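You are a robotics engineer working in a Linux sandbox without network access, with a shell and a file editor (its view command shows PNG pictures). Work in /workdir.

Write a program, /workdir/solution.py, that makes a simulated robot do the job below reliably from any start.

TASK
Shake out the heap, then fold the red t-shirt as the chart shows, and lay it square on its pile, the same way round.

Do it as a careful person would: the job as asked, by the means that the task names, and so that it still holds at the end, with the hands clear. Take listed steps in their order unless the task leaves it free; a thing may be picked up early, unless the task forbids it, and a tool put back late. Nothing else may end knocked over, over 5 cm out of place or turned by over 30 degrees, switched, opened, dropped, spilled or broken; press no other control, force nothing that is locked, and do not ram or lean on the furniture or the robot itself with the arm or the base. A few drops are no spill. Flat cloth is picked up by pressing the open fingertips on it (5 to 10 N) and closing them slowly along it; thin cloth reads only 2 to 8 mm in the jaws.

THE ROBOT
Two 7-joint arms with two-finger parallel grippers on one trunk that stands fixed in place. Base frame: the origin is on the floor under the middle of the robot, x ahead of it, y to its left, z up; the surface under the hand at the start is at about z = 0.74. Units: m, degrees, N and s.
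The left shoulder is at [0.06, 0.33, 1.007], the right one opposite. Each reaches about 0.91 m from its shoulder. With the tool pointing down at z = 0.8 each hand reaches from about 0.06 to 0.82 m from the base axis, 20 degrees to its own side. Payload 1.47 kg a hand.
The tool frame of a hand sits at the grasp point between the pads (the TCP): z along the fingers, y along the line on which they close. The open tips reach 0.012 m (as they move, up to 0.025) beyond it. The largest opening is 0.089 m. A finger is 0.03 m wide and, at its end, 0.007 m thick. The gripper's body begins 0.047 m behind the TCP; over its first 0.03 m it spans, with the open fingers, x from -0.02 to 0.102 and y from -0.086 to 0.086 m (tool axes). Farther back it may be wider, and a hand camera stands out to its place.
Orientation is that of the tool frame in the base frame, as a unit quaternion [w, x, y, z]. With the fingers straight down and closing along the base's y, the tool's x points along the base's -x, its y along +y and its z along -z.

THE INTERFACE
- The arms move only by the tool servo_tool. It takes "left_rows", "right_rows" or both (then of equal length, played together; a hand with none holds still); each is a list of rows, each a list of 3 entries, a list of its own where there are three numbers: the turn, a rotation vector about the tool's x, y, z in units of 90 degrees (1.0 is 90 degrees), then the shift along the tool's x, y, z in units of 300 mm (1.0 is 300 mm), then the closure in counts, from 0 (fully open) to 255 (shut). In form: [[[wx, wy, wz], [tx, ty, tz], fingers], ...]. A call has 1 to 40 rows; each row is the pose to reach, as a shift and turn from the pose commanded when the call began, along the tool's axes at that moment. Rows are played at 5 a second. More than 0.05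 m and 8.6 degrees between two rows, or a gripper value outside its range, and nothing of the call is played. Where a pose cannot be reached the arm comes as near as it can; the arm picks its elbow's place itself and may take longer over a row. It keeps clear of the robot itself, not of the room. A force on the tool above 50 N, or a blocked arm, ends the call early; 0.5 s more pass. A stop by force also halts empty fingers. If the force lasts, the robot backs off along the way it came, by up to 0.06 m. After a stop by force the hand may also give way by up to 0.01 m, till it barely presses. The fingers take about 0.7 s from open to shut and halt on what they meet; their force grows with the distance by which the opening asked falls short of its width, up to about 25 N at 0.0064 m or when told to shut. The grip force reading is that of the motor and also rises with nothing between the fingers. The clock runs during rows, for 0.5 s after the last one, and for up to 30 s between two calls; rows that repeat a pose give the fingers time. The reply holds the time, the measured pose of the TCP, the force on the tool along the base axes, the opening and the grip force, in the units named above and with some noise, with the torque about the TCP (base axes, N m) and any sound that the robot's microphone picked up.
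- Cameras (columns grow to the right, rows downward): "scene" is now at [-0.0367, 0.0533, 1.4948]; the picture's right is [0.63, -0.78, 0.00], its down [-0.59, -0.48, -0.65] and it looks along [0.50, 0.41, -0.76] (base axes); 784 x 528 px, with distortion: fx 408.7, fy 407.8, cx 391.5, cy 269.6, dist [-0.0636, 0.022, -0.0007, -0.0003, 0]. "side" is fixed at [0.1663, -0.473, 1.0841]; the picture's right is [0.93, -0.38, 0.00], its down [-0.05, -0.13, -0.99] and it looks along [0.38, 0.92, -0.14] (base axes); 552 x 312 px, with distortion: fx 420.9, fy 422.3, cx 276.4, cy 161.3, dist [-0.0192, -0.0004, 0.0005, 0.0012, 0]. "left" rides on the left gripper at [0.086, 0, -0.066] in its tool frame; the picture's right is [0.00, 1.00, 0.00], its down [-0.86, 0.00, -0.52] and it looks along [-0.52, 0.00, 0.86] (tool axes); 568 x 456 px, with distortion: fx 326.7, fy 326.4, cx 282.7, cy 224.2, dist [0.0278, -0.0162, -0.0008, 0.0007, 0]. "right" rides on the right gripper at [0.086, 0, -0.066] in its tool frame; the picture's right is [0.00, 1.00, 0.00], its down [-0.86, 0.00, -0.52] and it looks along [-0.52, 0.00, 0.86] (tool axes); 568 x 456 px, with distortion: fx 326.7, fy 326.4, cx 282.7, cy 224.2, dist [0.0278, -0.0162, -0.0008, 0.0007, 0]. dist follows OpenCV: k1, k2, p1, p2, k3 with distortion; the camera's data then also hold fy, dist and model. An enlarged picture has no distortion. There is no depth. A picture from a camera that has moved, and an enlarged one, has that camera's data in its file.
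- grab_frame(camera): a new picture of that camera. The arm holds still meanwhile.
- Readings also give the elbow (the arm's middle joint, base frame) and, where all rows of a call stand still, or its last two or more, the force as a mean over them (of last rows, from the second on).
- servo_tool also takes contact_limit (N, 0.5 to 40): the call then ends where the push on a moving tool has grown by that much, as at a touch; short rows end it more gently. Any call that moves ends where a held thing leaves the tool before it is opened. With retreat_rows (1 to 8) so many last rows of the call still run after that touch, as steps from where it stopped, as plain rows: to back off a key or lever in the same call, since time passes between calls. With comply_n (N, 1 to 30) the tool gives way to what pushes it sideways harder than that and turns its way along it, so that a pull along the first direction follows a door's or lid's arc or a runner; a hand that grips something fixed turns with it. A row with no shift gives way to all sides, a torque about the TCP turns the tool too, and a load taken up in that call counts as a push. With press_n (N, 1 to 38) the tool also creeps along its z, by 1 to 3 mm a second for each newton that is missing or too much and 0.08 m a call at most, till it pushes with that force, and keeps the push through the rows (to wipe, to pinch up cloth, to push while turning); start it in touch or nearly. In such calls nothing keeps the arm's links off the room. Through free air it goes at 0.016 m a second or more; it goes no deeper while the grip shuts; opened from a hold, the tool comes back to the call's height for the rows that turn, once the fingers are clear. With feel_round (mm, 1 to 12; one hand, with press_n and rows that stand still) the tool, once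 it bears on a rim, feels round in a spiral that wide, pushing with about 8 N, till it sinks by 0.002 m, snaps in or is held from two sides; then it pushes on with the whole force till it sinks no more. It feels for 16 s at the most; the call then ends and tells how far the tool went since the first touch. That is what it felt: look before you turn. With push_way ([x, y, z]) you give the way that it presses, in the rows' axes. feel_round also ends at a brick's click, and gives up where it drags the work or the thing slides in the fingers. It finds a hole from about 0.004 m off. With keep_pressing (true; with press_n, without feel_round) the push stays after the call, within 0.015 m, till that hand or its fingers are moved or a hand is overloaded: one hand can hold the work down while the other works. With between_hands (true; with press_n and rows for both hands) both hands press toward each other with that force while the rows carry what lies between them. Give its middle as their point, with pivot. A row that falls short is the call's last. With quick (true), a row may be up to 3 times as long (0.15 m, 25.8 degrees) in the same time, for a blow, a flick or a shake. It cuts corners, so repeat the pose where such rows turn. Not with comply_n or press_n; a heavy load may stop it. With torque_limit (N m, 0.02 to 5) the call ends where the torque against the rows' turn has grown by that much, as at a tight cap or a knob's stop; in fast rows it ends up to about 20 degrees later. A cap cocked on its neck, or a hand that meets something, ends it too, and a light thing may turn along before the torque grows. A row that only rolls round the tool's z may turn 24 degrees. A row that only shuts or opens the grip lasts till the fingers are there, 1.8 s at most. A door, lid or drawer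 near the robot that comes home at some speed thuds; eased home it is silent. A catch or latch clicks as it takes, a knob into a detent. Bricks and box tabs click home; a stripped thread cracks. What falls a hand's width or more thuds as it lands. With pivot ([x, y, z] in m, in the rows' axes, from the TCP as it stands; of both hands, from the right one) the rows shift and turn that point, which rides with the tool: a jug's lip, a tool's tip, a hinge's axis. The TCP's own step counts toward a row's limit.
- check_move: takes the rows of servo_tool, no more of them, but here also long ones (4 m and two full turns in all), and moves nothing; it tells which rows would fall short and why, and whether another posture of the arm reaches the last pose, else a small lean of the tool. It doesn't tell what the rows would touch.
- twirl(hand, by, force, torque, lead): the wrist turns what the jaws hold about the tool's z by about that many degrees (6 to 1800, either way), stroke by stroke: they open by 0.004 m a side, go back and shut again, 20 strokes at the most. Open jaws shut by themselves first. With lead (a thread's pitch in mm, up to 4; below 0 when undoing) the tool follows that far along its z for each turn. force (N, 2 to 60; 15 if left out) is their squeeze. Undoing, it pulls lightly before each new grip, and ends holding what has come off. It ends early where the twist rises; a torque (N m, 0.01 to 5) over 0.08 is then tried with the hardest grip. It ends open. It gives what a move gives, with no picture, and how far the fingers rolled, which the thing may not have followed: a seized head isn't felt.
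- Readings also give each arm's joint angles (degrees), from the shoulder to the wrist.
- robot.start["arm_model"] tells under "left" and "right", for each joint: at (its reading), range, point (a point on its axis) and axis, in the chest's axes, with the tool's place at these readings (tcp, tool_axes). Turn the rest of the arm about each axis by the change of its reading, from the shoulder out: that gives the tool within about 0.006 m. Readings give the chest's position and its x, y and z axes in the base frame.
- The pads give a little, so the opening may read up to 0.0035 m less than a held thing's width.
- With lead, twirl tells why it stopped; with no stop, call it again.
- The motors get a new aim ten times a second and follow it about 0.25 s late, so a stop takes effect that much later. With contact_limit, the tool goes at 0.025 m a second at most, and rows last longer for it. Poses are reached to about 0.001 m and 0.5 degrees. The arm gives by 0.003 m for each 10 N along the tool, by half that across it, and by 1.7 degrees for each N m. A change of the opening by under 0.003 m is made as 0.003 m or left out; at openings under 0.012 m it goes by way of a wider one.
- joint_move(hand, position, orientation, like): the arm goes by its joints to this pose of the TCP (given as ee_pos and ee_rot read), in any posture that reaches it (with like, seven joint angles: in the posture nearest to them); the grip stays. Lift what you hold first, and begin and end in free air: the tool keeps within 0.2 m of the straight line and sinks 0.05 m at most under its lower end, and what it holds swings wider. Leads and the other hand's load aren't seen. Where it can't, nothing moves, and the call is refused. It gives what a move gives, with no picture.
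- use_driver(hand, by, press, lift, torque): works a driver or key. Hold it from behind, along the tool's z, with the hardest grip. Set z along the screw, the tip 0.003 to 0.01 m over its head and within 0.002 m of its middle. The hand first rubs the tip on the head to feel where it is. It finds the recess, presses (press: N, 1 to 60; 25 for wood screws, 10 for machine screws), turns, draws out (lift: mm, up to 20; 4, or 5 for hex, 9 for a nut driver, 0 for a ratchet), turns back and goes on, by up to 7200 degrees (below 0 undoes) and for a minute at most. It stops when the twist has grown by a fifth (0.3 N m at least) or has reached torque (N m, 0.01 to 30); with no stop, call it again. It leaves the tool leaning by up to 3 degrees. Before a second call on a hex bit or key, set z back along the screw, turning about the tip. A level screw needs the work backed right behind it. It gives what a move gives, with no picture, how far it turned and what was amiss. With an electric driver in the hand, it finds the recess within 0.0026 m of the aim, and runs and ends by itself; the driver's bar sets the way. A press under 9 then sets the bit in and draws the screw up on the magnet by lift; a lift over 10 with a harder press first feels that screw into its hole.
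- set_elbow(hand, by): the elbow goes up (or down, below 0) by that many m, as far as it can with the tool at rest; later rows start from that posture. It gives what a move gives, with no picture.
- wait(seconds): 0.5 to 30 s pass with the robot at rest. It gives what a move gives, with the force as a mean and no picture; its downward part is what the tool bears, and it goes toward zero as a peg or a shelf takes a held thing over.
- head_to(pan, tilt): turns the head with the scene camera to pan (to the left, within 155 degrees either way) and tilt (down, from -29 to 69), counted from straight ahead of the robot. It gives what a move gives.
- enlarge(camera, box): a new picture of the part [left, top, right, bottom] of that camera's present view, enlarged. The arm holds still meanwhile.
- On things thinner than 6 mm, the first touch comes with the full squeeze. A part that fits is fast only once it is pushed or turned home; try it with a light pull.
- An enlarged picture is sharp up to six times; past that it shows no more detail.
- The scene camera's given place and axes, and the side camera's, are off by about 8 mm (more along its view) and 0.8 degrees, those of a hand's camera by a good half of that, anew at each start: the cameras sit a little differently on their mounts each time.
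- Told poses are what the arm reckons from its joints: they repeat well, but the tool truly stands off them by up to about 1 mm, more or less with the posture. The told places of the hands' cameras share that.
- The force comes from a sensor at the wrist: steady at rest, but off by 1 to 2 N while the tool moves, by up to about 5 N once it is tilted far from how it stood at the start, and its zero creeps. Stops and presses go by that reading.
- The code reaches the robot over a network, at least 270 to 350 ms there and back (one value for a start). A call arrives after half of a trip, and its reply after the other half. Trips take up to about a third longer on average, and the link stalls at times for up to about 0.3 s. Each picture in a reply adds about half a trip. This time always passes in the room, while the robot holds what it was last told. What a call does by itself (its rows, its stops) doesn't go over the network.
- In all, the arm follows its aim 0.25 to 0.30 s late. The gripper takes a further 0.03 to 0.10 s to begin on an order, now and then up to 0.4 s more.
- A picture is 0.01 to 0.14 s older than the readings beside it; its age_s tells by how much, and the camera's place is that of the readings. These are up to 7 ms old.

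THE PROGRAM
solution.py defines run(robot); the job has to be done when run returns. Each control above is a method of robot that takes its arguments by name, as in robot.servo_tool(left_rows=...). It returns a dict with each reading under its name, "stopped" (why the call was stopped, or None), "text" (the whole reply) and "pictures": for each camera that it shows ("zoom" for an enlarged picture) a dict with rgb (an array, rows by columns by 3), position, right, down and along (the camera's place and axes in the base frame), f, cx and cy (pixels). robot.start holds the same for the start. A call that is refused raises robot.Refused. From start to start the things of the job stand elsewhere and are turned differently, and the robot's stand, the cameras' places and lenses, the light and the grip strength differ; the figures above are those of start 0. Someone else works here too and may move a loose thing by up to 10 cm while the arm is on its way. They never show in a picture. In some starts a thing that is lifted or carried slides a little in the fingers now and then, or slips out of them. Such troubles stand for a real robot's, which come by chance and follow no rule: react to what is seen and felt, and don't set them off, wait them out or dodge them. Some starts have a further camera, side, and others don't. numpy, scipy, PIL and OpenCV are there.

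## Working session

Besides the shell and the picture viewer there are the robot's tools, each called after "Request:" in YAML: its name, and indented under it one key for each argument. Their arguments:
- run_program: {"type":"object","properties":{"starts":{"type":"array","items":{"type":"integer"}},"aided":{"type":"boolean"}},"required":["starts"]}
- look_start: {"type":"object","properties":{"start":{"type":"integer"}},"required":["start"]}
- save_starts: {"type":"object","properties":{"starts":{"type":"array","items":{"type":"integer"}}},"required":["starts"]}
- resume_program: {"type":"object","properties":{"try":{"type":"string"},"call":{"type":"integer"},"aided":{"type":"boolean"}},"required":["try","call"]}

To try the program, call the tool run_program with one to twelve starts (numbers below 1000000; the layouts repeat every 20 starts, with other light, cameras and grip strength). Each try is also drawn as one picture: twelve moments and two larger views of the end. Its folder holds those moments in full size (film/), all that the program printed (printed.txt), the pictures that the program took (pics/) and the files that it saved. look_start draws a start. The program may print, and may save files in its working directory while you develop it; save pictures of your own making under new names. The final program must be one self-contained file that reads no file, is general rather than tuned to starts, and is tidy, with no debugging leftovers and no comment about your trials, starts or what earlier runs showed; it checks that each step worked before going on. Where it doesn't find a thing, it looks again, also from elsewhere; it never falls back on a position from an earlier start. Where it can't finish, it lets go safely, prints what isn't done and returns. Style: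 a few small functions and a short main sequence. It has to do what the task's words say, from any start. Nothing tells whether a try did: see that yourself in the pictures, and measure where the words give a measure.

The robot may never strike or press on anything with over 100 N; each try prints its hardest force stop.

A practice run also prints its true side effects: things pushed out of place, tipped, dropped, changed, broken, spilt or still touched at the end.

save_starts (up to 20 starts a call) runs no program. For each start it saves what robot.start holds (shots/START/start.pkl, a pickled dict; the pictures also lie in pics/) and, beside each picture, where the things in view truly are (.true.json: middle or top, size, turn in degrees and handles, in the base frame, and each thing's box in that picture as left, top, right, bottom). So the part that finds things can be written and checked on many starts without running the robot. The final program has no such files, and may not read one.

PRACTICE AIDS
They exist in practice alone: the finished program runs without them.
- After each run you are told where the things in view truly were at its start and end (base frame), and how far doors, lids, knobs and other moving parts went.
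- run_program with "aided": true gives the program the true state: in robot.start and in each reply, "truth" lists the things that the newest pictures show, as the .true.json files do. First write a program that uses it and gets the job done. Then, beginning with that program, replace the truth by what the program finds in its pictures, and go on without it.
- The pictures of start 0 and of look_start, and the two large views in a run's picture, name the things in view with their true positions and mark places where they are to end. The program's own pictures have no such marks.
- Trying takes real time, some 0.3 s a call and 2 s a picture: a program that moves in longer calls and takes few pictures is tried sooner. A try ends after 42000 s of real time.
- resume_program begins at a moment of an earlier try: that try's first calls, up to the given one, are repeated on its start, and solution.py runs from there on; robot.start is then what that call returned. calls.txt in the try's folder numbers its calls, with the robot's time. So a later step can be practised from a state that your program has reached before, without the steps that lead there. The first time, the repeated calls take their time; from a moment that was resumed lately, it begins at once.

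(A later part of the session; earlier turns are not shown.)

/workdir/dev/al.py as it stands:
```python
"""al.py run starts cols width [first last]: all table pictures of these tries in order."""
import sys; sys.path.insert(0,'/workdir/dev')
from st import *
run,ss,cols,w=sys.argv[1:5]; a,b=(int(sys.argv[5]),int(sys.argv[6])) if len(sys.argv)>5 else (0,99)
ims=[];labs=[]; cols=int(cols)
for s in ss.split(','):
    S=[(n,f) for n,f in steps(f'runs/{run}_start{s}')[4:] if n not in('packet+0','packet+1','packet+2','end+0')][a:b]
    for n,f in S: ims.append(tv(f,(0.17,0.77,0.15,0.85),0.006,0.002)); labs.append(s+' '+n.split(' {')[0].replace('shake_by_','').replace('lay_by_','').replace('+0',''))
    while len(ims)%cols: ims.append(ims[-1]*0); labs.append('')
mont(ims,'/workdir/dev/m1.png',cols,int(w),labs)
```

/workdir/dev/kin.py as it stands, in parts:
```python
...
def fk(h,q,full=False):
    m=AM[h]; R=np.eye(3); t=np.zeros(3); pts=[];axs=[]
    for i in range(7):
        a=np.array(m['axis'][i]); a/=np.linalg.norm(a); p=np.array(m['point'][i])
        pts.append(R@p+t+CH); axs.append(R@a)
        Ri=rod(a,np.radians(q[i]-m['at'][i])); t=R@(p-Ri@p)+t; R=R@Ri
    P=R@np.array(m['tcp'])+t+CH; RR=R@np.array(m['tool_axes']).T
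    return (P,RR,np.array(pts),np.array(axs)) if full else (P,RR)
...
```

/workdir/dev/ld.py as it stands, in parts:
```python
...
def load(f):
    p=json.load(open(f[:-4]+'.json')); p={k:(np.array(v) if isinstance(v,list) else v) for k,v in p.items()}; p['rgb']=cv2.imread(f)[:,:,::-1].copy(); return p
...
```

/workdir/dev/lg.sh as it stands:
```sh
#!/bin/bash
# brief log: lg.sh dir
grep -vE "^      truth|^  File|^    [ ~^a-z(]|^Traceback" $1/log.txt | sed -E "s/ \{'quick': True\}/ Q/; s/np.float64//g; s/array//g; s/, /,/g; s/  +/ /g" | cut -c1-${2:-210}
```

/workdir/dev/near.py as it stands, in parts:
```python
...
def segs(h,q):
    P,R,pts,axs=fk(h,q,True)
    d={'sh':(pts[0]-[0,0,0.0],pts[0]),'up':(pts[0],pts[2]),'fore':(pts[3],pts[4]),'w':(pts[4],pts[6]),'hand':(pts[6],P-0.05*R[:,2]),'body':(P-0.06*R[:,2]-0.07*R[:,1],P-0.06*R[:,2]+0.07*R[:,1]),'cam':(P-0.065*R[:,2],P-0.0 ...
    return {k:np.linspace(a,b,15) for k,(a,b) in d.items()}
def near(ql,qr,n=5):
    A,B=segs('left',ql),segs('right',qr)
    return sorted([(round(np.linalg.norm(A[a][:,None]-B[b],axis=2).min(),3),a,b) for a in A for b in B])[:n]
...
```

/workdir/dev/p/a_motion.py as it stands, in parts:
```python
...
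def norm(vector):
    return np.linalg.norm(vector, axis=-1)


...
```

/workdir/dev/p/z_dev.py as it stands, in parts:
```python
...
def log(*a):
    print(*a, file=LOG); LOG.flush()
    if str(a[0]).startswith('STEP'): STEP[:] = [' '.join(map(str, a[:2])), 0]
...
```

```bash
cd /workdir && for s in 27 31 33; do echo == $s; dev/lg.sh runs/012_start$s 260 | awk '/STEP hem fold/{f=1} f{print; n++} n>17{exit}'; done
```

```text
== 27
STEP hem fold
folded Frame(origin=([0.44 ,0.432]),angle=(-14.945406085682519)) size [0.429 0.187] out [0.012 0.005] fill 0.986
spots [([0.213,0.073]),([ 0.216,-0.07 ])]
 t143.9 r2115 n12 Q |l [0.659 0.449 0.763] e1 F[0.1,0.4,-0.4] o0.036 q[-19,54,8,65,0,76,62] |r [0.624 0.311 0.77 ] e2 F[0.3,-0.5,0.1] o0.0365 q[30,76,33,54,-13,16,-20]
 t145.2 r2135 n2 |l [0.659 0.449 0.75 ] e1 F[0.4,0.4,0.7] o0.036 q[-19,55,8,65,0,75,62] |r [0.625 0.311 0.754] e1 F[0.2,-0.5,0.2] o0.0365 q[30,78,34,52,-13,16,-21]
 t146.5 r2163 n2 |l [0.659 0.449 0.748] e1 F[0.4,0.1,-0.5] o0.036 q[-19,55,8,65,0,74,62] |r [0.625 0.31 0.754] e2 F[-0.7,-1.2,3.6] o0.0365 q[30,78,34,52,-13,15,-21]
 t147.8 r2192 n2 |l [0.66 0.449 0.747] e3 F[-0.4,0.0,2.5] o0.036 q[-19,55,8,65,0,74,62] |r [0.626 0.31 0.754] e4 F[-0.7,-1.4,4.3] o0.0365 q[30,79,34,51,-13,15,-21]
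 t149.4 r2235 n4 |l [0.642 0.454 0.747] e1 F[0.7,0.1,1.6] o0.0024 q[-20,51,8,72,0,72,61] |r [0.609 0.319 0.752] e2 F[0.7,-0.9,2.6] o0.0031 q[31,77,32,55,-13,13,-19]
 t153.9 r2368 n17 |l [0.3 0.544 0.762] e1 F[0.3,-0.2,0.0] o0.0024 q[-48,8,0,140,12,53,16] |r [0.26 0.411 0.764] e1 F[0.4,-0.2,0.8] o0.0031 q[66,57,13,69,-18,33,33]
 t156.6 r2465 n9 |l [0.285 0.55 0.763] e111 F[0.7,0.3,-0.4] o0.0305 q[-31,8,-19,140,14,54,12] |r [0.246 0.416 0.767] e109 F[-0.4,-0.7,0.6] o0.0305 q[68,57,12,69,-18,34,35]
 STOP stopped in row 7 (left hand): the arm was blocked (arm near the other arm); the commanded pose is now the measured one
SETBACK Traceback (most recent call last):
<run_path>.Setback: stopped in row 7 (left hand): the arm was blocked (arm near the other arm); the commanded pose is now the measured one

 t158.7 r2521 n8 |l [0.288 0.555 0.782] e91 F[0.0,-0.3,-0.4] o0.0504 q[-31,6,-19,139,12,56,13] |r [0.246 0.412 0.793] e88 F[0.5,-0.3,2.6] o0.0504 q[68,54,12,72,-18,34,35]
 STOP stopped in row 7 (left hand): the arm was blocked (arm near the other arm); the commanded pose is now the measured one
put_down failed
 t160.6 r2539 n8 |l [0.287 0.555 0.784] e90 F[0.7,-0.2,0.1] o0.0504 q[-31,5,-20,139,12,56,13] |r [0.246 0.411 0.798] e90 F[0.3,0.3,2.4] o0.0504 q[68,53,13,72,-17,34,35]
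== 31
STEP hem fold
folded Frame(origin=([0.438,0.404]),angle=(-16.09783893773561)) size [0.423 0.196] out [0.011 0.007] fill 0.975
spots [([0.209,0.079]),([ 0.213,-0.073])]
 t139.7 r2160 n12 Q |l [0.656 0.423 0.764] e2 F[-0.5,-0.4,0.2] o0.0355 q[-13,51,2,69,5,74,60] |r [0.618 0.276 0.767] e1 F[1.3,-1.6,-0.6] o0.0355 q[28,70,30,58,-11,25,-17]
 t141.7 r2196 n2 |l [0.655 0.424 0.751] e1 F[-0.5,0.1,0.5] o0.0355 q[-13,52,2,70,5,73,60] |r [0.617 0.276 0.753] e1 F[1.2,-1.9,-0.5] o0.0355 q[28,72,30,58,-11,24,-18]
 t143.0 r2226 n2 |l [0.655 0.424 0.748] e1 F[-0.2,0.0,0.2] o0.0355 q[-13,53,2,69,5,73,60] |r [0.617 0.277 0.752] e1 F[0.6,-2.0,1.8] o0.0355 q[28,72,30,58,-11,24,-18]
 t144.3 r2255 n2 |l [0.655 0.424 0.747] e2 F[-1.0,-0.4,2.6] o0.0355 q[-13,53,2,70,5,72,60] |r [0.618 0.276 0.752] e3 F[0.4,-2.7,3.8] o0.0355 q[29,72,29,57,-11,24,-17]
 t146.2 r2307 n4 |l [0.638 0.429 0.747] e1 F[0.3,-0.7,1.5] o0.0036 q[-14,49,2,76,6,70,59] |r [0.602 0.285 0.751] e0 F[1.0,-1.5,1.1] o0.0027 q[29,70,29,60,-11,22,-16]
 t150.6 r2444 n17 |l [0.305 0.526 0.762] e1 F[-0.6,0.2,0.7] o0.0032 q[-38,7,-7,142,14,52,15] |r [0.261 0.385 0.764] e2 F[0.8,-1.0,-0.2] o0.0027 q[64,52,14,80,-22,29,37]
 t153.0 r2522 n9 |l [0.297 0.528 0.763] e111 F[-0.6,0.3,0.0] o0.0299 q[-39,6,-8,142,13,52,14] |r [0.25 0.388 0.765] e112 F[-0.4,-0.6,-0.6] o0.0296 q[65,52,14,79,-22,29,38]
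 STOP stopped in row 6 (left hand): the arm was blocked (arm near the other arm); the commanded pose is now the measured one
SETBACK Traceback (most recent call last):
<run_path>.Setback: stopped in row 6 (left hand): the arm was blocked (arm near the other arm); the commanded pose is now the measured one

 t156.2 r2581 n8 |l [0.301 0.54 0.872] e1 F[-0.5,-0.3,0.2] o0.05 q[-39,-6,-9,135,9,71,19] |r [0.248 0.375 0.879] e2 F[0.8,-1.1,-0.6] o0.05 q[63,40,17,81,-18,40,36]
 t159.5 r2586 n8 Q |l [0.43 0.459 1.255] e1 F[-0.1,-0.3,0.0] o0.0884 q[-21,-27,-3,101,8,83,-23] |r [ 0.402 -0.221 1.069] e2 F[-0.2,0.2,0.0] o0.0887 q[25,-23,-6,121,-2,82,0]
PIC
STEP trail0 {'left': (([0.461,0.494]),-149)}
== 33
STEP hem fold
folded Frame(origin=([0.433,0.44 ]),angle=(-18.807331017597413)) size [0.427 0.188] out [0.012 0.006] fill 0.979
spots [([0.21 ,0.075]),([ 0.211,-0.075])]
 t181.0 r3121 n12 Q |l [0.649 0.446 0.763] e2 F[-0.1,0.0,-0.4] o0.0358 q[-10,52,-6,68,10,76,53] |r [0.603 0.303 0.769] e2 F[0.1,0.0,0.0] o0.0358 q[30,72,30,57,-14,23,-15]
 t182.3 r3147 n2 |l [0.651 0.444 0.75 ] e1 F[-0.3,0.1,-0.1] o0.0358 q[-10,53,-6,68,10,75,53] |r [0.604 0.303 0.753] e1 F[0.0,0.1,0.4] o0.0358 q[31,74,30,55,-13,22,-16]
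 t184.3 r3186 n2 |l [0.651 0.444 0.747] e0 F[-0.2,0.2,1.2] o0.0358 q[-10,54,-6,68,10,74,53] |r [0.604 0.303 0.753] e2 F[-1.1,-0.9,3.7] o0.0358 q[31,74,30,55,-14,22,-15]
 t185.9 r3220 n4 |l [0.634 0.451 0.748] e1 F[0.3,-0.3,0.7] o0.0045 q[-10,50,-6,74,11,72,52] |r [0.591 0.31 0.755] e4 F[1.1,-1.2,4.0] o0.0058 q[32,72,29,58,-14,20,-14]
 t190.7 r3346 n16 |l [0.302 0.564 0.763] e1 F[-0.2,0.1,0.0] o0.0026 q[-33,11,-16,136,13,55,12] |r [0.254 0.425 0.763] e1 F[0.3,0.3,1.4] o0.0058 q[68,60,13,63,-20,36,32]
 t194.0 r3442 n9 |l [0.288 0.584 0.818] e54 F[-0.2,0.4,0.0] o0.0294 q[-12,6,-41,132,11,65,10] |r [0.231 0.424 0.827] e48 F[-1.4,1.2,3.5] o0.0294 q[69,52,13,68,-20,39,34]
 STOP stopped in row 9 (left hand): the arm was blocked (arm near the other arm); the commanded pose is now the measured one
SETBACK Traceback (most recent call last):
<run_path>.Setback: stopped in row 9 (left hand): the arm was blocked (arm near the other arm); the commanded pose is now the measured one

 t196.5 r3454 n7 |l [0.289 0.586 0.828] e54 F[-0.1,0.3,-0.9] o0.0506 q[-6,6,-47,132,11,66,10] |r [0.23 0.418 0.837] e56 F[-0.1,0.7,3.3] o0.0509 q[69,50,13,70,-19,39,34]
 STOP stopped in row 6 (left hand): the arm was blocked (arm near the other arm); the commanded pose is now the measured one
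put_down failed
 t198.4 r3459 n7 |l [0.289 0.586 0.831] e61 F[-0.1,0.2,-0.1] o0.0506 q[-6,5,-47,131,11,67,10] |r [0.23 0.416 0.84 ] e63 F[-1.0,1.0,2.4] o0.0509 q[69,50,13,70,-19,39,34]
 STOP stopped in row 6 (left hand): the arm was blocked (arm near the other arm); the commanded pose is now the measured one
```

```bash
cd /workdir && for s in 25; do echo == $s; dev/lg.sh runs/012_start$s 420 | awk '/STEP lay_by_hem4/{f=1} f{print; n++} n>24{exit}'; done; echo == 27; dev/lg.sh runs/012_start27 300 | awk '/STEP shake_by_ends3/{f=1} f{print; n++} n>12{exit}'
```

```text
== 25
STEP lay_by_hem4 {'left': (([0.279,0.665]),-8),'right': (([0.241,0.394]),-8)}
 t198.5 r3829 n13 Q |l [0.284 0.662 0.856] e97 F[-0.6,-0.2,-1.0] o0.03 q[-28,-9,-31,142,4,44,19] |r [0.245 0.389 0.855] e93 F[0.6,-0.7,-1.5] o0.03 q[61,54,32,61,-40,61,14]
 STOP stopped in row 10 (left hand): the arm was blocked (arm near the other arm); the commanded pose is now the measured one
SETBACK stopped in row 10 (left hand): the arm was blocked (arm near the other arm); the commanded pose is now the measured one
 t201.2 r3834 n8 Q |l [0.429 0.459 1.257] e3 F[0.2,0.2,-0.2] o0.0883 q[-3,-29,-14,101,0,83,-17] |r [ 0.399 -0.22 1.069] e1 F[0.4,0.1,0.5] o0.0888 q[5,-24,10,121,5,82,-7]
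PIC
STEP shake_by_ends5 {'left': (([0.629,0.668]),-136),'right': (([0.236,0.374]),34)}
 t206.0 r3845 n13 Q |l [0.619 0.656 0.876] e118 F[0.3,0.2,-0.7] o0.0355 q[-40,39,15,74,-10,68,-70] |r [0.271 0.309 0.902] e160 F[0.6,0.0,0.6] o0.0355 q[44,37,37,83,-27,55,-4]
 ASTRAY time: 206.0 / left_ee_pos: [0.619,0.6562,0.9006] / left_ee_rot: [-0.004,0.922,-0.387,0.001] / left_ft_force: [0.3,0.2,-0.7] / left_torque: [-0.04,0.04,0.01] / left_opening: 0.0355 / left_grip_force: 0.1 / left_joint angles: [-40.2,39.1,14.7,73.7,-10.2,68.0,-70.5] / left_elbow: [0.2399,0.4641,1.2021] / right_ee_pos: [0.2694,0.3039,0.9255] / right_ee_rot: [-0.045,0.696,0.709,0.1] / right_ft_force: [0.6,0.0,0.6]
SETBACK a move fell short
 t208.5 r3851 n8 Q |l [0.429 0.461 1.255] e1 F[0.0,0.8,-0.4] o0.0888 q[-49,-28,13,101,21,86,-34] |r [ 0.401 -0.22 1.071] e1 F[0.4,0.0,0.4] o0.0888 q[4,-24,11,120,4,83,-7]
PIC
STEP trail6 {'left': (([0.629,0.668]),-135)}
 t212.8 r3869 n11 Q |l [0.616 0.653 0.757] e2 F[-0.1,0.3,-0.2] o0.0353 q[-40,47,13,81,-12,54,-69]
 t214.0 r3893 n2 |l [0.617 0.654 0.745] e1 F[-0.2,-0.1,1.7] o0.0355 q[-40,48,13,80,-12,53,-68]
 t215.7 r3927 n4 |l [0.604 0.644 0.745] e3 F[1.0,0.9,4.2] o0.0067 q[-40,45,13,86,-12,50,-68]
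 t224.3 r4164 n34 Q |l [0.459 0.32 0.771] e2 F[-0.1,0.4,-0.1] o0.0043 q[-17,6,18,143,-3,32,2]
 t227.2 r4213 n8 |l [0.459 0.32 0.876] e1 F[0.1,0.5,-0.3] o0.0504 q[-16,-8,17,138,4,51,-3]
 t229.3 r4217 n6 Q |l [0.43 0.459 1.255] e1 F[0.0,0.3,-0.4] o0.0888 q[-21,-27,-3,101,8,83,-23] |r [ 0.4 -0.22 1.071] e1 F[0.7,-0.1,0.4] o0.0888 q[4,-24,11,121,4,83,-6]
PIC
STEP shake_by_ends7 {'left': (([0.362,0.69 ]),-84),'right': (([0.466,0.292]),114)}
 t233.7 r4249 n12 Q |l [0.364 0.669 0.757] e3 F[-0.1,0.1,0.1] o0.0355 q[-32,16,-16,132,9,33,-49] |r [0.459 0.31 0.764] e2 F[0.8,0.0,0.8] o0.0353 q[44,61,24,62,-27,46,30]
 t235.3 r4309 n2 |l [0.365 0.671 0.747] e3 F[-0.8,0.3,5.5] o0.0343 q[-32,18,-16,131,10,32,-49] |r [0.459 0.309 0.749] e1 F[0.4,0.0,0.8] o0.0353 q[45,62,23,61,-27,46,30]
 t236.6 r4359 n2 |l [0.365 0.672 0.747] e4 F[-0.6,-1.1,7.3] o0.0353 q[-32,18,-16,131,10,32,-49] |r [0.458 0.309 0.747] e1 F[0.5,0.0,1.1] o0.0355 q[45,63,23,62,-27,46,30]
 t237.8 r4403 n2 |l [0.365 0.672 0.747] e4 F[-0.6,-1.1,7.1] o0.0353 q[-32,18,-16,131,10,32,-49] |r [0.458 0.309 0.746] e2 F[0.5,-0.3,3.1] o0.0355 q[45,63,23,62,-27,46,30]
== 27
STEP shake_by_ends3 {'left': (([0.651,0.758]),-138),'right': (([0.276,0.458]),23)}
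 t248.2 r4083 n14 Q |l [0.614 0.715 0.912] e157 F[-0.3,-2.3,-8.6] o0.0348 q[-75,54,68,74,-52,74,2] |r [0.302 0.395 0.908] e159 F[-1.0,-0.6,-2.6] o0.0348 q[52,41,26,81,-29,32,14]
 STOP stopped in row 9 (left hand): the arm was blocked (arm near the other arm); the commanded pose is now the measured one
SETBACK stopped in row 9 (left hand): the arm was blocked (arm near the other arm); the commanded pose is now the measured one
 t250.7 r4088 n8 Q |l [0.428 0.46 1.258] e4 F[0.4,0.4,-0.3] o0.0888 q[-130,45,144,99,-32,91,9] |r [ 0.399 -0.221 1.073] e4 F[0.2,-0.5,-0.2] o0.0888 q[12,-24,5,120,2,83,-3]
PIC
 jump left 255.6 [ -5. -29. -13. 101. 1. 82. -17.]
SETBACK Traceback (most recent call last):
<run_path>.Setback: dev time limit
```

```bash
cd /workdir && cat > dev/near2.py <<'EOF'
import sys,re,glob; sys.path.insert(0,'/workdir/dev')
from near import *
rows=[]
for d in sorted(glob.glob('runs/01[012]_start*')):
    L=open(d+'/log.txt').read().split('\n'); step=''; q={}
    for i,l in enumerate(L):
        if l.startswith('STEP'): step=l[5:22]
        if l.startswith('  t') and ' q[' in l:
            for h,v in re.findall(r'\|([lr]) .*? q(\[.*?\])',l): q[h]=eval(v)
            if len(q)==2:
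                n=near(q['l'],q['r'],3); stop='near the other' in L[i+1]
                rows.append((n[0][0],stop,d[5:],step,l.split()[0],[(float(a),b,c) for a,b,c in n],q['l'],q['r']))
for r in rows:
    if r[1]: print('STOP',*r[2:])
print()
from collections import defaultdict
best=defaultdict(list)
for r in rows:
    if not r[1]: best[r[5][0][1:]].append(r)
for k,v in best.items():
    v.sort(key=lambda r:r[0])
    if v[0][0]<0.2:
        for r in v[:3]: print(k,r[0],*r[2:5])
EOF
python3 dev/near2.py | cut -c1-260
```

```text
STOP 011_start3 hem fold t241.8 [(0.078, 'body', 'cam'), (0.084, 'cam', 'cam'), (0.084, 'hand', 'cam')] [-37, -2, -2, 152, 11, 41, 25] [82, 60, -15, 61, 17, 48, 13]
STOP 012_start25 lay_by_hem4 {'lef t198.5 [(0.139, 'sh', 'body'), (0.139, 'up', 'body'), (0.148, 'up', 'w')] [-28, -9, -31, 142, 4, 44, 19] [61, 54, 32, 61, -40, 61, 14]
STOP 012_start27 hem fold t156.6 [(0.132, 'body', 'cam'), (0.137, 'hand', 'cam'), (0.138, 'cam', 'cam')] [-31, 8, -19, 140, 14, 54, 12] [68, 57, 12, 69, -18, 34, 35]
STOP 012_start27 hem fold t158.7 [(0.142, 'body', 'cam'), (0.146, 'hand', 'cam'), (0.147, 'cam', 'cam')] [-31, 6, -19, 139, 12, 56, 13] [68, 54, 12, 72, -18, 34, 35]
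STOP 012_start27 hem fold t160.6 [(0.148, 'body', 'cam'), (0.151, 'cam', 'cam'), (0.151, 'hand', 'cam')] [-31, 5, -20, 139, 12, 56, 13] [68, 53, 13, 72, -17, 34, 35]
STOP 012_start27 shake_by_ends3 {' t248.2 [(0.162, 'up', 'body'), (0.169, 'sh', 'body'), (0.213, 'up', 'hand')] [-75, 54, 68, 74, -52, 74, 2] [52, 41, 26, 81, -29, 32, 14]
STOP 012_start31 hem fold t153.0 [(0.141, 'body', 'cam'), (0.144, 'hand', 'cam'), (0.146, 'cam', 'cam')] [-39, 6, -8, 142, 13, 52, 14] [65, 52, 14, 79, -22, 29, 38]
STOP 012_start33 hem fold t194.0 [(0.148, 'up', 'w'), (0.15, 'sh', 'w'), (0.158, 'sh', 'hand')] [-12, 6, -41, 132, 11, 65, 10] [69, 52, 13, 68, -20, 39, 34]
STOP 012_start33 hem fold t196.5 [(0.145, 'up', 'w'), (0.147, 'sh', 'w'), (0.153, 'sh', 'hand')] [-6, 6, -47, 132, 11, 66, 10] [69, 50, 13, 70, -19, 39, 34]
STOP 012_start33 hem fold t198.4 [(0.145, 'up', 'w'), (0.147, 'sh', 'w'), (0.153, 'sh', 'hand')] [-6, 5, -47, 131, 11, 67, 10] [69, 50, 13, 70, -19, 39, 34]

('body', 'body') 0.054 012_start23 shake_by_ends0 {' t28.7
('body', 'body') 0.055 010_start8 ends t27.4
('body', 'body') 0.055 011_start8 ends t27.1
('cam', 'body') 0.078 010_start8 hem, swap True t84.8
('cam', 'body') 0.078 011_start2 lay2 t177.4
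('cam', 'body') 0.083 010_start8 hem, swap True t83.6
('body', 'cam') 0.03 010_start14 turn t184.5
('body', 'cam') 0.034 010_start14 turn t188.9
('body', 'cam') 0.035 010_start14 turn t192.6
('fore', 'body') 0.14 011_start1 cross t155.7
('fore', 'body') 0.148 011_start1 cross t162.8
('fore', 'body') 0.148 011_start9 cross t177.7
('hand', 'cam') 0.061 010_start4 hem fold t208.7
('hand', 'cam') 0.062 010_start4 hem fold t211.6
('hand', 'cam') 0.074 011_start9 hem fold t319.8
('w', 'cam') 0.182 011_start13 lay1 t136.1
('w', 'cam') 0.185 010_start4 hem, swap False t60.1
('w', 'cam') 0.185 011_start13 cross t68.0
('fore', 'cam') 0.128 012_start33 lay_by_hem2 {'lef t262.7
('fore', 'cam') 0.134 012_start33 lay_by_hem2 {'lef t263.9
('fore', 'cam') 0.137 012_start33 lay_by_hem2 {'lef t269.8
('sh', 'w') 0.145 011_start14 cross t59.7
('sh', 'w') 0.145 011_start14 cross t60.9
('sh', 'w') 0.147 011_start14 cross t58.5
('sh', 'body') 0.087 010_start8 hem fold t207.3
('sh', 'body') 0.132 012_start20 hem fold t157.9
('sh', 'body') 0.132 012_start26 hem fold t345.5
('up', 'body') 0.147 012_start25 shake_by_ends5 {' t206.0
('up', 'body') 0.156 012_start33 lay_by_hem2 {'lef t127.2
('up', 'body') 0.164 011_start4 lay0 t92.8
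('cam', 'cam') 0.083 012_start29 turn t175.7
('cam', 'cam') 0.085 012_start29 turn t177.1
('cam', 'cam') 0.085 012_start29 turn t178.4
('sh', 'fore') 0.198 011_start11 cross t58.0
('sh', 'fore') 0.203 011_start9 cross t66.5
('sh', 'fore') 0.231 010_start3 laid t115.9
('fore', 'w') 0.173 011_start9 cross t191.2
('fore', 'w') 0.175 011_start1 cross t171.2
('fore', 'w') 0.177 011_start4 cross t76.2
('up', 'fore') 0.185 010_start5 hem, swap False t58.5
('up', 'fore') 0.187 011_start2 cross t56.2
('up', 'fore') 0.191 011_start13 cross t65.4
('up', 'w') 0.162 011_start4 cross t57.6
('up', 'w') 0.178 010_start5 hem, swap False t56.0
('up', 'w') 0.178 012_start33 lay_by_hem2 {'lef t115.7
('fore', 'fore') 0.189 012_start33 lay_by_hem2 {'lef t257.5
('fore', 'fore') 0.253 012_start27 shake_by_ends2 {' t222.2
('fore', 'fore') 0.323 011_start0 ends t129.9
('fore', 'hand') 0.187 011_start2 cross t72.4
('fore', 'hand') 0.193 011_start1 cross t76.3
('fore', 'hand') 0.257 011_start11 lay0 t97.9
```

```bash
cd /workdir && cat > dev/near3.py <<'EOF'
import sys,re,glob; sys.path.insert(0,'/workdir/dev')
from near import *
def info(ql,qr):
    A,B=segs('left',ql),segs('right',qr); B.pop('sh'); B.pop('up')
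    col=np.linspace([0.06,0.33,0.74],[0.06,0.33,1.007],10)
    d=lambda a:{k:int(1000*np.linalg.norm(a[:,None]-b,axis=2).min()) for k,b in B.items()}
    P,R,pts,_=fk('right',qr,True)
    return d(col),d(A['up']),min(d(A['fore']).values()),pts[4].round(2),pts[6].round(2)
for d in sorted(glob.glob('runs/01[12]_start*')):
    L=open(d+'/log.txt').read().split('\n'); step=''; q={}
    for i,l in enumerate(L):
        if l.startswith('STEP'): step=l[5:15]
        if l.startswith('  t') and ' q[' in l:
            for h,v in re.findall(r'\|([lr]) .*? q(\[.*?\])',l): q[h]=eval(v)
            if len(q)==2:
                c,u,f,w,j=info(q['l'],q['r']); stop='near the other' in L[i+1] or 'ASTRAY' in L[i+1]
                if stop or min(c.values())<140 and d[5:8]=='012' or min(c.values())<125: print('STOP' if stop else '    ',d[5:],step,l.split()[0],list(c.values()),list(u.values()),f,w,j,q['l'][:3])
EOF
python3 dev/near3.py | cut -c1-200; python3 -c "
import pickle,numpy as np
S=pickle.load(open('/workdir/shots/0/start.pkl','rb')); m=S['arm_model']['left']
for k in m: print(k, np.round(m[k],3).tolist())"
```

```text
STOP 011_start11 cross t142.8 [239, 242, 279, 286, 326] [230, 231, 256, 284, 318] 181 [0.3  0.27 0.98] [0.33 0.39 1.  ] [-7, 25, -21]
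STOP 011_start11 cross t151.2 [236, 238, 279, 285, 326] [230, 231, 259, 286, 321] 186 [0.29 0.27 0.98] [0.33 0.39 0.99] [-6, 25, -21]
STOP 011_start11 cross t159.4 [245, 248, 287, 293, 334] [237, 238, 266, 291, 327] 181 [0.3  0.27 0.98] [0.34 0.39 1.  ] [-6, 24, -22]
     011_start14 cross t58.5 [153, 146, 153, 113, 168] [150, 147, 168, 202, 228] 201 [0.2  0.27 1.02] [0.21 0.36 0.94] [-16, 7, -37]
     011_start14 cross t59.7 [146, 140, 147, 108, 163] [146, 144, 175, 220, 241] 216 [0.19 0.27 1.  ] [0.21 0.36 0.91] [-17, 10, -35]
     011_start14 cross t60.9 [146, 140, 147, 108, 163] [146, 144, 175, 220, 241] 212 [0.19 0.27 1.  ] [0.21 0.36 0.91] [-17, 11, -35]
     011_start14 cross t62.1 [157, 152, 159, 118, 174] [156, 155, 185, 226, 249] 211 [0.2  0.27 1.  ] [0.22 0.35 0.91] [-17, 11, -34]
     011_start14 cross t63.9 [166, 161, 167, 122, 182] [166, 165, 195, 234, 259] 221 [0.21 0.26 1.  ] [0.23 0.35 0.91] [-17, 12, -33]
STOP 011_start14 ends t115.1 [326, 332, 403, 369, 429] [334, 343, 409, 382, 439] 301 [0.38 0.23 0.92] [0.46 0.32 0.94] [-19, -13, -26]
STOP 011_start14 ends t123.3 [317, 322, 394, 359, 419] [327, 335, 403, 375, 432] 277 [0.37 0.23 0.91] [0.45 0.32 0.92] [-18, -9, -27]
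STOP 011_start14 ends t130.8 [320, 324, 394, 360, 420] [327, 333, 399, 371, 429] 276 [0.37 0.23 0.93] [0.45 0.32 0.95] [-20, -13, -24]
STOP 011_start14 ends t139.2 [317, 324, 397, 362, 423] [325, 335, 403, 376, 433] 269 [0.37 0.23 0.92] [0.46 0.32 0.93] [-19, -9, -25]
STOP 011_start3 hem fold t241.8 [179, 179, 203, 171, 210] [179, 179, 217, 233, 264] 194 [0.23 0.26 1.01] [0.26 0.35 0.93] [-37, -2, -2]
STOP 011_start5 cross t143.3 [242, 244, 276, 293, 328] [229, 223, 231, 271, 276] 159 [0.3  0.27 0.96] [0.33 0.39 0.98] [-18, 40, -19]
STOP 011_start5 cross t151.5 [237, 239, 275, 292, 327] [226, 223, 233, 273, 277] 164 [0.29 0.27 0.95] [0.33 0.39 0.97] [-17, 40, -20]
STOP 011_start5 cross t159.2 [233, 235, 270, 288, 322] [221, 216, 226, 269, 271] 159 [0.29 0.28 0.95] [0.32 0.39 0.97] [-16, 41, -21]
STOP 011_start7 ends t207.3 [444, 465, 427, 428, 431] [322, 316, 321, 314, 331] 171 [0.33 0.14 1.36] [0.38 0.25 1.34] [2, 2, -31]
     012_start20 hem fold t157.9 [218, 165, 164, 123, 171] [203, 165, 164, 131, 178] 234 [0.21 0.2  1.1 ] [0.22 0.31 1.03] [-30, -9, -19]
     012_start21 turn_round t141.0 [266, 223, 223, 221, 129] [245, 233, 233, 272, 200] 309 [0.26 0.16 1.04] [0.26 0.23 0.94] [0, 23, -42]
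     012_start21 turn_round t142.2 [270, 227, 226, 226, 132] [256, 245, 246, 290, 221] 325 [0.26 0.15 1.01] [0.26 0.23 0.91] [-2, 25, -40]
     012_start21 turn_round t143.5 [270, 227, 225, 224, 131] [256, 244, 245, 288, 219] 325 [0.26 0.15 1.01] [0.26 0.23 0.91] [-2, 25, -40]
     012_start21 turn_round t145.1 [264, 227, 227, 223, 135] [248, 241, 243, 285, 219] 305 [0.27 0.17 1.02] [0.27 0.24 0.92] [1, 23, -41]
     012_start21 hem fold t294.2 [210, 171, 171, 133, 180] [194, 171, 171, 144, 188] 216 [0.22 0.23 1.09] [0.23 0.33 1.03] [-46, -9, -4]
     012_start22 hem fold t151.7 [212, 174, 173, 135, 181] [195, 173, 173, 140, 185] 219 [0.21 0.22 1.1 ] [0.23 0.33 1.04] [-33, -9, -18]
     012_start25 turn_round t145.0 [239, 207, 205, 184, 129] [239, 218, 219, 246, 204] 302 [0.26 0.2  1.03] [0.26 0.27 0.93] [75, -18, -117]
     012_start25 turn_round t146.3 [235, 203, 203, 181, 127] [235, 218, 221, 253, 213] 306 [0.25 0.2  1.02] [0.26 0.27 0.92] [79, -21, -122]
     012_start25 turn_round t147.6 [235, 203, 203, 181, 127] [235, 218, 221, 253, 213] 305 [0.25 0.2  1.02] [0.26 0.27 0.92] [80, -21, -123]
STOP 012_start25 lay_by_hem t198.5 [179, 148, 150, 110, 169] [161, 148, 150, 138, 182] 213 [0.2  0.26 1.1 ] [0.21 0.35 1.02] [-28, -9, -31]
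STOP 012_start25 shake_by_e t206.0 [285, 224, 215, 148, 212] [246, 183, 183, 146, 177] 208 [0.25 0.18 1.15] [0.27 0.27 1.07] [-40, 39, 15]
     012_start26 hem fold t345.5 [198, 153, 153, 121, 161] [184, 153, 153, 132, 171] 231 [0.2  0.22 1.09] [0.21 0.33 1.03] [-30, -9, -22]
STOP 012_start27 hem fold t156.6 [177, 165, 171, 157, 186] [177, 171, 189, 219, 244] 214 [0.22 0.25 0.99] [0.23 0.35 0.93] [-31, 8, -19]
STOP 012_start27 hem fold t158.7 [175, 162, 166, 149, 180] [175, 165, 178, 204, 231] 220 [0.21 0.24 1.  ] [0.23 0.35 0.94] [-31, 6, -19]
STOP 012_start27 hem fold t160.6 [169, 154, 159, 145, 173] [169, 156, 167, 190, 216] 213 [0.21 0.24 1.02] [0.22 0.35 0.95] [-31, 5, -20]
STOP 012_start27 shake_by_e t248.2 [259, 220, 219, 166, 228] [259, 213, 212, 161, 224] 215 [0.26 0.19 1.1 ] [0.27 0.31 1.06] [-75, 54, 68]
     012_start29 hem fold t157.3 [228, 175, 174, 127, 177] [216, 175, 174, 135, 184] 223 [0.22 0.19 1.1 ] [0.23 0.3  1.03] [-35, -16, -11]
STOP 012_start31 hem fold t153.0 [191, 167, 167, 142, 179] [192, 178, 186, 209, 239] 218 [0.22 0.22 0.99] [0.23 0.33 0.93] [-39, 6, -8]
     012_start31 hem fold t156.2 [213, 168, 167, 135, 175] [195, 167, 167, 142, 182] 232 [0.21 0.21 1.1 ] [0.23 0.31 1.03] [-39, -6, -9]
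STOP 012_start33 hem fold t194.0 [166, 150, 157, 148, 176] [157, 148, 158, 176, 201] 220 [0.2  0.25 1.05] [0.21 0.36 0.99] [-12, 6, -41]
STOP 012_start33 hem fold t196.5 [168, 147, 153, 142, 170] [156, 144, 153, 165, 192] 218 [0.2  0.25 1.06] [0.21 0.35 1.  ] [-6, 6, -47]
STOP 012_start33 hem fold t198.4 [168, 147, 153, 142, 170] [156, 145, 153, 165, 192] 226 [0.2  0.25 1.06] [0.21 0.35 1.  ] [-6, 5, -47]
at [-34.02, -25.07, 10.53, 124.47, 4.51, 80.21, 154.74]
range [[-175.0, 175.0], [-116.0, 118.0], [-175.0, 175.0], [-3.0, 181.0], [-175.0, 175.0], [-95.0, 178.0], [-175.0, 175.0]]
point [[0.06, 0.33, 0.0], [0.06, 0.33, 0.0], [-0.043, 0.26, 0.265], [0.001, 0.279, 0.287], [0.321, 0.423, 0.306], [0.321, 0.423, 0.306], [0.39, 0.455, 0.208]]
axis [[0.0, 0.0, -1.0], [-0.559, 0.829, 0.0], [0.351, 0.237, -0.906], [-0.413, 0.908, 0.077], [-0.892, -0.42, 0.169], [-0.426, 0.905, -0.0], [-0.001, -0.0, 1.0]]Traceback (most recent call last):
  File "<string>", line 4, in <module>
    for k in m: print(k, np.round(m[k],3).tolist())
                         ~~~~~~~~^^^^^^^^
    return _wrapfunc(a, 'round', decimals=decimals, out=out)
    return _wrapit(obj, method, *args, **kwds)
    result = getattr(arr, method)(*args, **kwds)
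numpy._core._exceptions._UFuncOutputCastingError: Cannot cast ufunc 'multiply' output from dtype('float64') to dtype('bool') with casting rule 'same_kind'
```

```bash
cd /workdir && for s in 20 21 22 23 26 27 29 31 33 34; do echo == $s; grep -E "^STEP side|widths|^fold_in|^folded" runs/012_start$s/log.txt | sed -E 's/np.float64//g; s/array//g; s/Frame\(origin=//; s/, /,/g; s/  +/ /g; s/([0-9]\.[0-9]{3})[0-9]+/\1/g' | awk '/STEP side 1/{k=1} /STEP side -1/{k=-1} /widths/{ if(k==1 && $2!=1) next} {print}' | cut -c1-130; done
```

```text
== 20
STEP side 1 ([0.235,0.472]),angle=(-18.490)) line 0.082
fold_in [0.118 0.179] [0.118 0.005]
 widths 1 [84,81,80,79,80,82,85,87,87,88,85,85,87,86] ends -0.008 0.438
STEP side -1 ([0.232,0.473]),angle=(-18.407)) line 0.098
fold_in [ 0.118 -0.234] [0.118 0.016]
 widths 1 [82,81,79,78,79,81,82,83,84,83,81,80,81,80] ends -0.011 0.435
 widths -1 [106,106,105,106,105,105,106,112,116,128,143,148,153,87] ends -0.011 0.435
fold_in [ 0.385 -0.152] [ 0.408 -0.082]
 widths 1 [81,81,79,78,79,80,82,83,83,83,80,79,81,81] ends -0.013 0.433
 widths -1 [107,108,108,109,109,110,111,114,117,117,118,119,118,114] ends -0.013 0.433
folded ([0.436,0.393]),angle=(-18.415)) size [0.429 0.195] out [0.01 0.003] fill 0.989
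folded ([0.34 ,0.425]),angle=(-18.415)) size [0.216 0.203] out [0.01 0.004] fill 0.974
== 21
STEP side 1 ([0.239,0.476]),angle=(-20.505)) line 0.082
fold_in [0.118 0.208] [ 0.118 -0.024]
 widths 1 [84,87,86,84,84,84,85,86,87,89,90,91,92,91] ends -0.009 0.429
STEP side -1 ([0.239,0.476]),angle=(-20.578)) line 0.095
fold_in [ 0.118 -0.213] [0.118 0.001]
 widths 1 [82,85,86,84,82,82,83,83,83,84,84,84,84,84] ends -0.006 0.434
 widths -1 [97,95,97,98,98,97,96,101,106,109,113,119,124,127] ends -0.006 0.434
fold_in [ 0.402 -0.126] [ 0.409 -0.066]
 widths 1 [81,85,85,84,82,82,82,83,84,84,84,84,84,84] ends -0.005 0.437
 widths -1 [96,96,96,99,98,98,97,99,97,96,92,88,87,86] ends -0.005 0.437
folded ([0.437,0.401]),angle=(-18.967)) size [0.428 0.18 ] out [0.009 0.004] fill 0.989
folded ([0.34 ,0.437]),angle=(-18.967)) size [0.209 0.181] out [0.007 0.002] fill 0.98
== 22
STEP side 1 ([0.233,0.49 ]),angle=(-18.719)) line 0.082
fold_in [0.118 0.216] [ 0.118 -0.032]
 widths 1 [77,84,84,83,83,84,86,89,90,92,94,95,97,97] ends -0.008 0.432
STEP side -1 ([0.232,0.49 ]),angle=(-18.755)) line 0.096
fold_in [ 0.118 -0.216] [0.118 0.003]
 widths 1 [79,86,85,82,81,81,82,82,83,83,84,84,84,83] ends -0.012 0.432
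 widths -1 [94,94,95,95,96,96,99,102,104,106,122,141,152,85] ends -0.012 0.432
fold_in [ 0.372 -0.147] [ 0.407 -0.062]
 widths 1 [81,86,86,83,81,82,82,83,83,83,83,83,84,83] ends -0.012 0.434
 widths -1 [95,94,95,96,97,98,99,100,100,101,101,101,100,98] ends -0.012 0.434
folded ([0.442,0.417]),angle=(-14.342)) size [0.428 0.182] out [0.011 0.002] fill 0.99
folded ([0.342,0.441]),angle=(-13.342)) size [0.21 0.187] out [0.01 0.002] fill 0.982
== 23
STEP side 1 ([0.238,0.443]),angle=(-14.213)) line 0.082
fold_in [0.118 0.217] [ 0.11 -0.033]
 widths 1 [90,91,91,91,92,95,98,100,101,102,103,104,105,108] ends -0.007 0.432
STEP side -1 ([0.241,0.442]),angle=(-16.938)) line 0.087
fold_in [ 0.118 -0.224] [0.11 0.029]
 widths 1 [93,92,90,91,89,91,93,93,93,92,93,92,91,92] ends -0.006 0.436
 widths -1 [88,89,88,88,87,88,89,91,97,100,103,104,107,108] ends -0.006 0.436
fold_in [ 0.408 -0.107] [ 0.41 -0.046]
 widths 1 [93,92,91,90,89,91,92,93,93,92,92,92,91,93] ends -0.004 0.439
 widths -1 [87,90,90,89,89,90,90,91,89,86,82,80,79,75] ends -0.004 0.439
folded ([0.45 ,0.387]),angle=(-13.513)) size [0.429 0.18 ] out [0.009 0.004] fill 0.991
folded ([0.348,0.409]),angle=(-16.013)) size [0.213 0.188] out [0.007 0.003] fill 0.982
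== 26
STEP side 1 ([0.218,0.487]),angle=(-15.715)) line 0.082
fold_in [0.413 0.151] [0.415 0.042]
 widths 1 [119,161,193,215,231,203,137,127,117,108,107,107,105,103] ends -0.007 0.433
fold_in [0.13 0.23] [ 0.13 -0.046]
 widths 1 [85,88,91,93,94,97,99,102,106,108,107,106,104,102] ends -0.007 0.432
STEP side -1 ([0.221,0.48 ]),angle=(-16.845)) line 0.085
fold_in [ 0.404 -0.147] [ 0.413 -0.049]
 widths 1 [91,92,93,95,94,96,96,97,99,99,97,94,91,88] ends -0.013 0.431
 widths -1 [118,158,196,215,187,159,106,99,99,100,102,104,104,102] ends -0.013 0.431
fold_in [ 0.13 -0.201] [0.13 0.01]
 widths 1 [90,92,93,95,95,96,96,97,99,98,96,94,91,88] ends -0.014 0.431
 widths -1 [86,84,81,84,89,94,96,97,99,100,102,104,101,98] ends -0.014 0.431
folded ([0.43 ,0.421]),angle=(-15.227)) size [0.429 0.193] out [0.01 0.004] fill 0.975
folded ([0.324,0.443]),angle=(-13.227)) size [0.208 0.195] out [0.011 0.004] fill 0.983
== 27
STEP side 1 ([0.232,0.504]),angle=(-18.356)) line 0.082
fold_in [0.118 0.185] [ 0.118 -0.001]
 widths 1 [80,85,86,85,83,85,86,86,88,90,90,91,91,92] ends -0.01 0.431
STEP side -1 ([0.231,0.504]),angle=(-18.370)) line 0.094
fold_in [ 0.118 -0.223] [0.118 0.013]
 widths 1 [81,87,87,85,83,84,84,84,85,85,85,85,85,85] ends -0.013 0.431
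 widths -1 [93,90,95,96,98,99,102,106,111,114,118,139,149,92] ends -0.013 0.431
fold_in [ 0.378 -0.143] [ 0.408 -0.064]
 widths 1 [83,88,88,85,83,84,83,83,84,84,85,85,84,86] ends -0.016 0.428
 widths -1 [92,92,96,98,99,100,101,104,105,106,106,105,105,103] ends -0.016 0.428
folded ([0.44 ,0.432]),angle=(-14.945)) size [0.429 0.187] out [0.012 0.005] fill 0.986
== 29
STEP side 1 ([0.231,0.43 ]),angle=(-13.965)) line 0.082
fold_in [0.118 0.211] [ 0.118 -0.027]
 widths 1 [82,85,84,84,84,84,85,83,83,88,89,93,96,97] ends -0.006 0.427
STEP side -1 ([0.23,0.43]),angle=(-14.001)) line 0.095
fold_in [ 0.118 -0.212] [0.118 0. ]
 widths 1 [82,87,84,84,83,83,83,81,79,82,83,85,89,90] ends -0.007 0.429
 widths -1 [98,97,98,97,97,98,99,103,107,108,111,113,115,117] ends -0.007 0.429
fold_in [ 0.41 -0.116] [ 0.409 -0.065]
 widths 1 [85,85,84,84,82,84,83,81,80,82,84,85,88,89] ends -0.01 0.426
 widths -1 [99,98,98,99,99,99,99,100,100,98,92,87,82,81] ends -0.01 0.426
folded ([0.437,0.379]),angle=(-13.562)) size [0.428 0.182] out [0.007 0.008] fill 0.978
folded ([0.337,0.406]),angle=(-14.062)) size [0.216 0.186] out [0.007 0.008] fill 0.974
== 31
STEP side 1 ([0.235,0.483]),angle=(-18.613)) line 0.082
fold_in [0.118 0.166] [0.118 0.018]
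 widths 1 [71,80,73,74,79,83,85,86,86,87,89,93,95,96] ends -0.007 0.427
STEP side -1 ([0.235,0.483]),angle=(-18.768)) line 0.1
fold_in [ 0.118 -0.192] [ 0.118 -0.028]
 widths 1 [72,79,71,73,76,79,80,81,81,81,83,85,87,88] ends -0.006 0.427
 widths -1 [115,117,107,99,104,105,105,108,109,124,135,143,152,82] ends -0.006 0.427
fold_in [ 0.376 -0.147] [ 0.408 -0.08 ]
 widths 1 [76,84,75,74,76,79,80,80,78,79,80,83,85,85] ends -0.01 0.426
 widths -1 [119,114,108,105,109,111,114,116,117,117,117,117,114,103] ends -0.01 0.426
folded ([0.438,0.404]),angle=(-16.097)) size [0.423 0.196] out [0.011 0.007] fill 0.975
== 33
STEP side 1 ([0.233,0.51 ]),angle=(-17.688)) line 0.082
fold_in [0.118 0.208] [ 0.118 -0.024]
 widths 1 [85,87,90,90,88,90,92,93,92,91,94,96,99,100] ends -0.012 0.427
STEP side -1 ([0.234,0.509]),angle=(-18.945)) line 0.091
fold_in [ 0.118 -0.198] [ 0.118 -0.005]
 widths 1 [86,89,91,89,86,87,88,88,88,85,86,89,89,89] ends -0.014 0.43
 widths -1 [92,94,90,93,95,96,96,96,98,101,104,106,108,109] ends -0.014 0.43
folded ([0.433,0.44 ]),angle=(-18.807)) size [0.427 0.188] out [0.012 0.006] fill 0.979
== 34
STEP side 1 ([0.229,0.452]),angle=(-17.261)) line 0.082
fold_in [0.403 0.164] [0.416 0.042]
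 widths 1 [93,140,177,187,169,147,125,114,103,95,96,97,99,101] ends -0.006 0.435
fold_in [0.118 0.188] [ 0.118 -0.004]
 widths 1 [69,74,77,77,85,90,93,94,96,97,98,98,99,101] ends -0.005 0.435
STEP side -1 ([0.231,0.454]),angle=(-17.665)) line 0.094
fold_in [ 0.411 -0.148] [ 0.415 -0.068]
 widths 1 [81,83,84,83,88,90,91,90,89,88,86,85,84,84] ends -0.013 0.434
 widths -1 [128,168,193,178,155,129,124,118,113,114,114,114,113,111] ends -0.013 0.434
fold_in [ 0.118 -0.179] [ 0.118 -0.031]
 widths 1 [80,83,84,83,90,91,91,90,89,89,86,85,84,84] ends -0.013 0.433
 widths -1 [95,96,97,97,100,103,106,108,111,112,110,108,107,107] ends -0.013 0.433
folded ([0.442,0.38 ]),angle=(-14.137)) size [0.426 0.194] out [0.013 0.004] fill 0.977
folded ([0.338,0.402]),angle=(-14.137)) size [0.209 0.203] out [0.011 0.005] fill 0.965
```

```bash
cd /workdir && python3 dev/al.py 012 20,22,29,31 7 270 1 8
```

```text
(no output)
```

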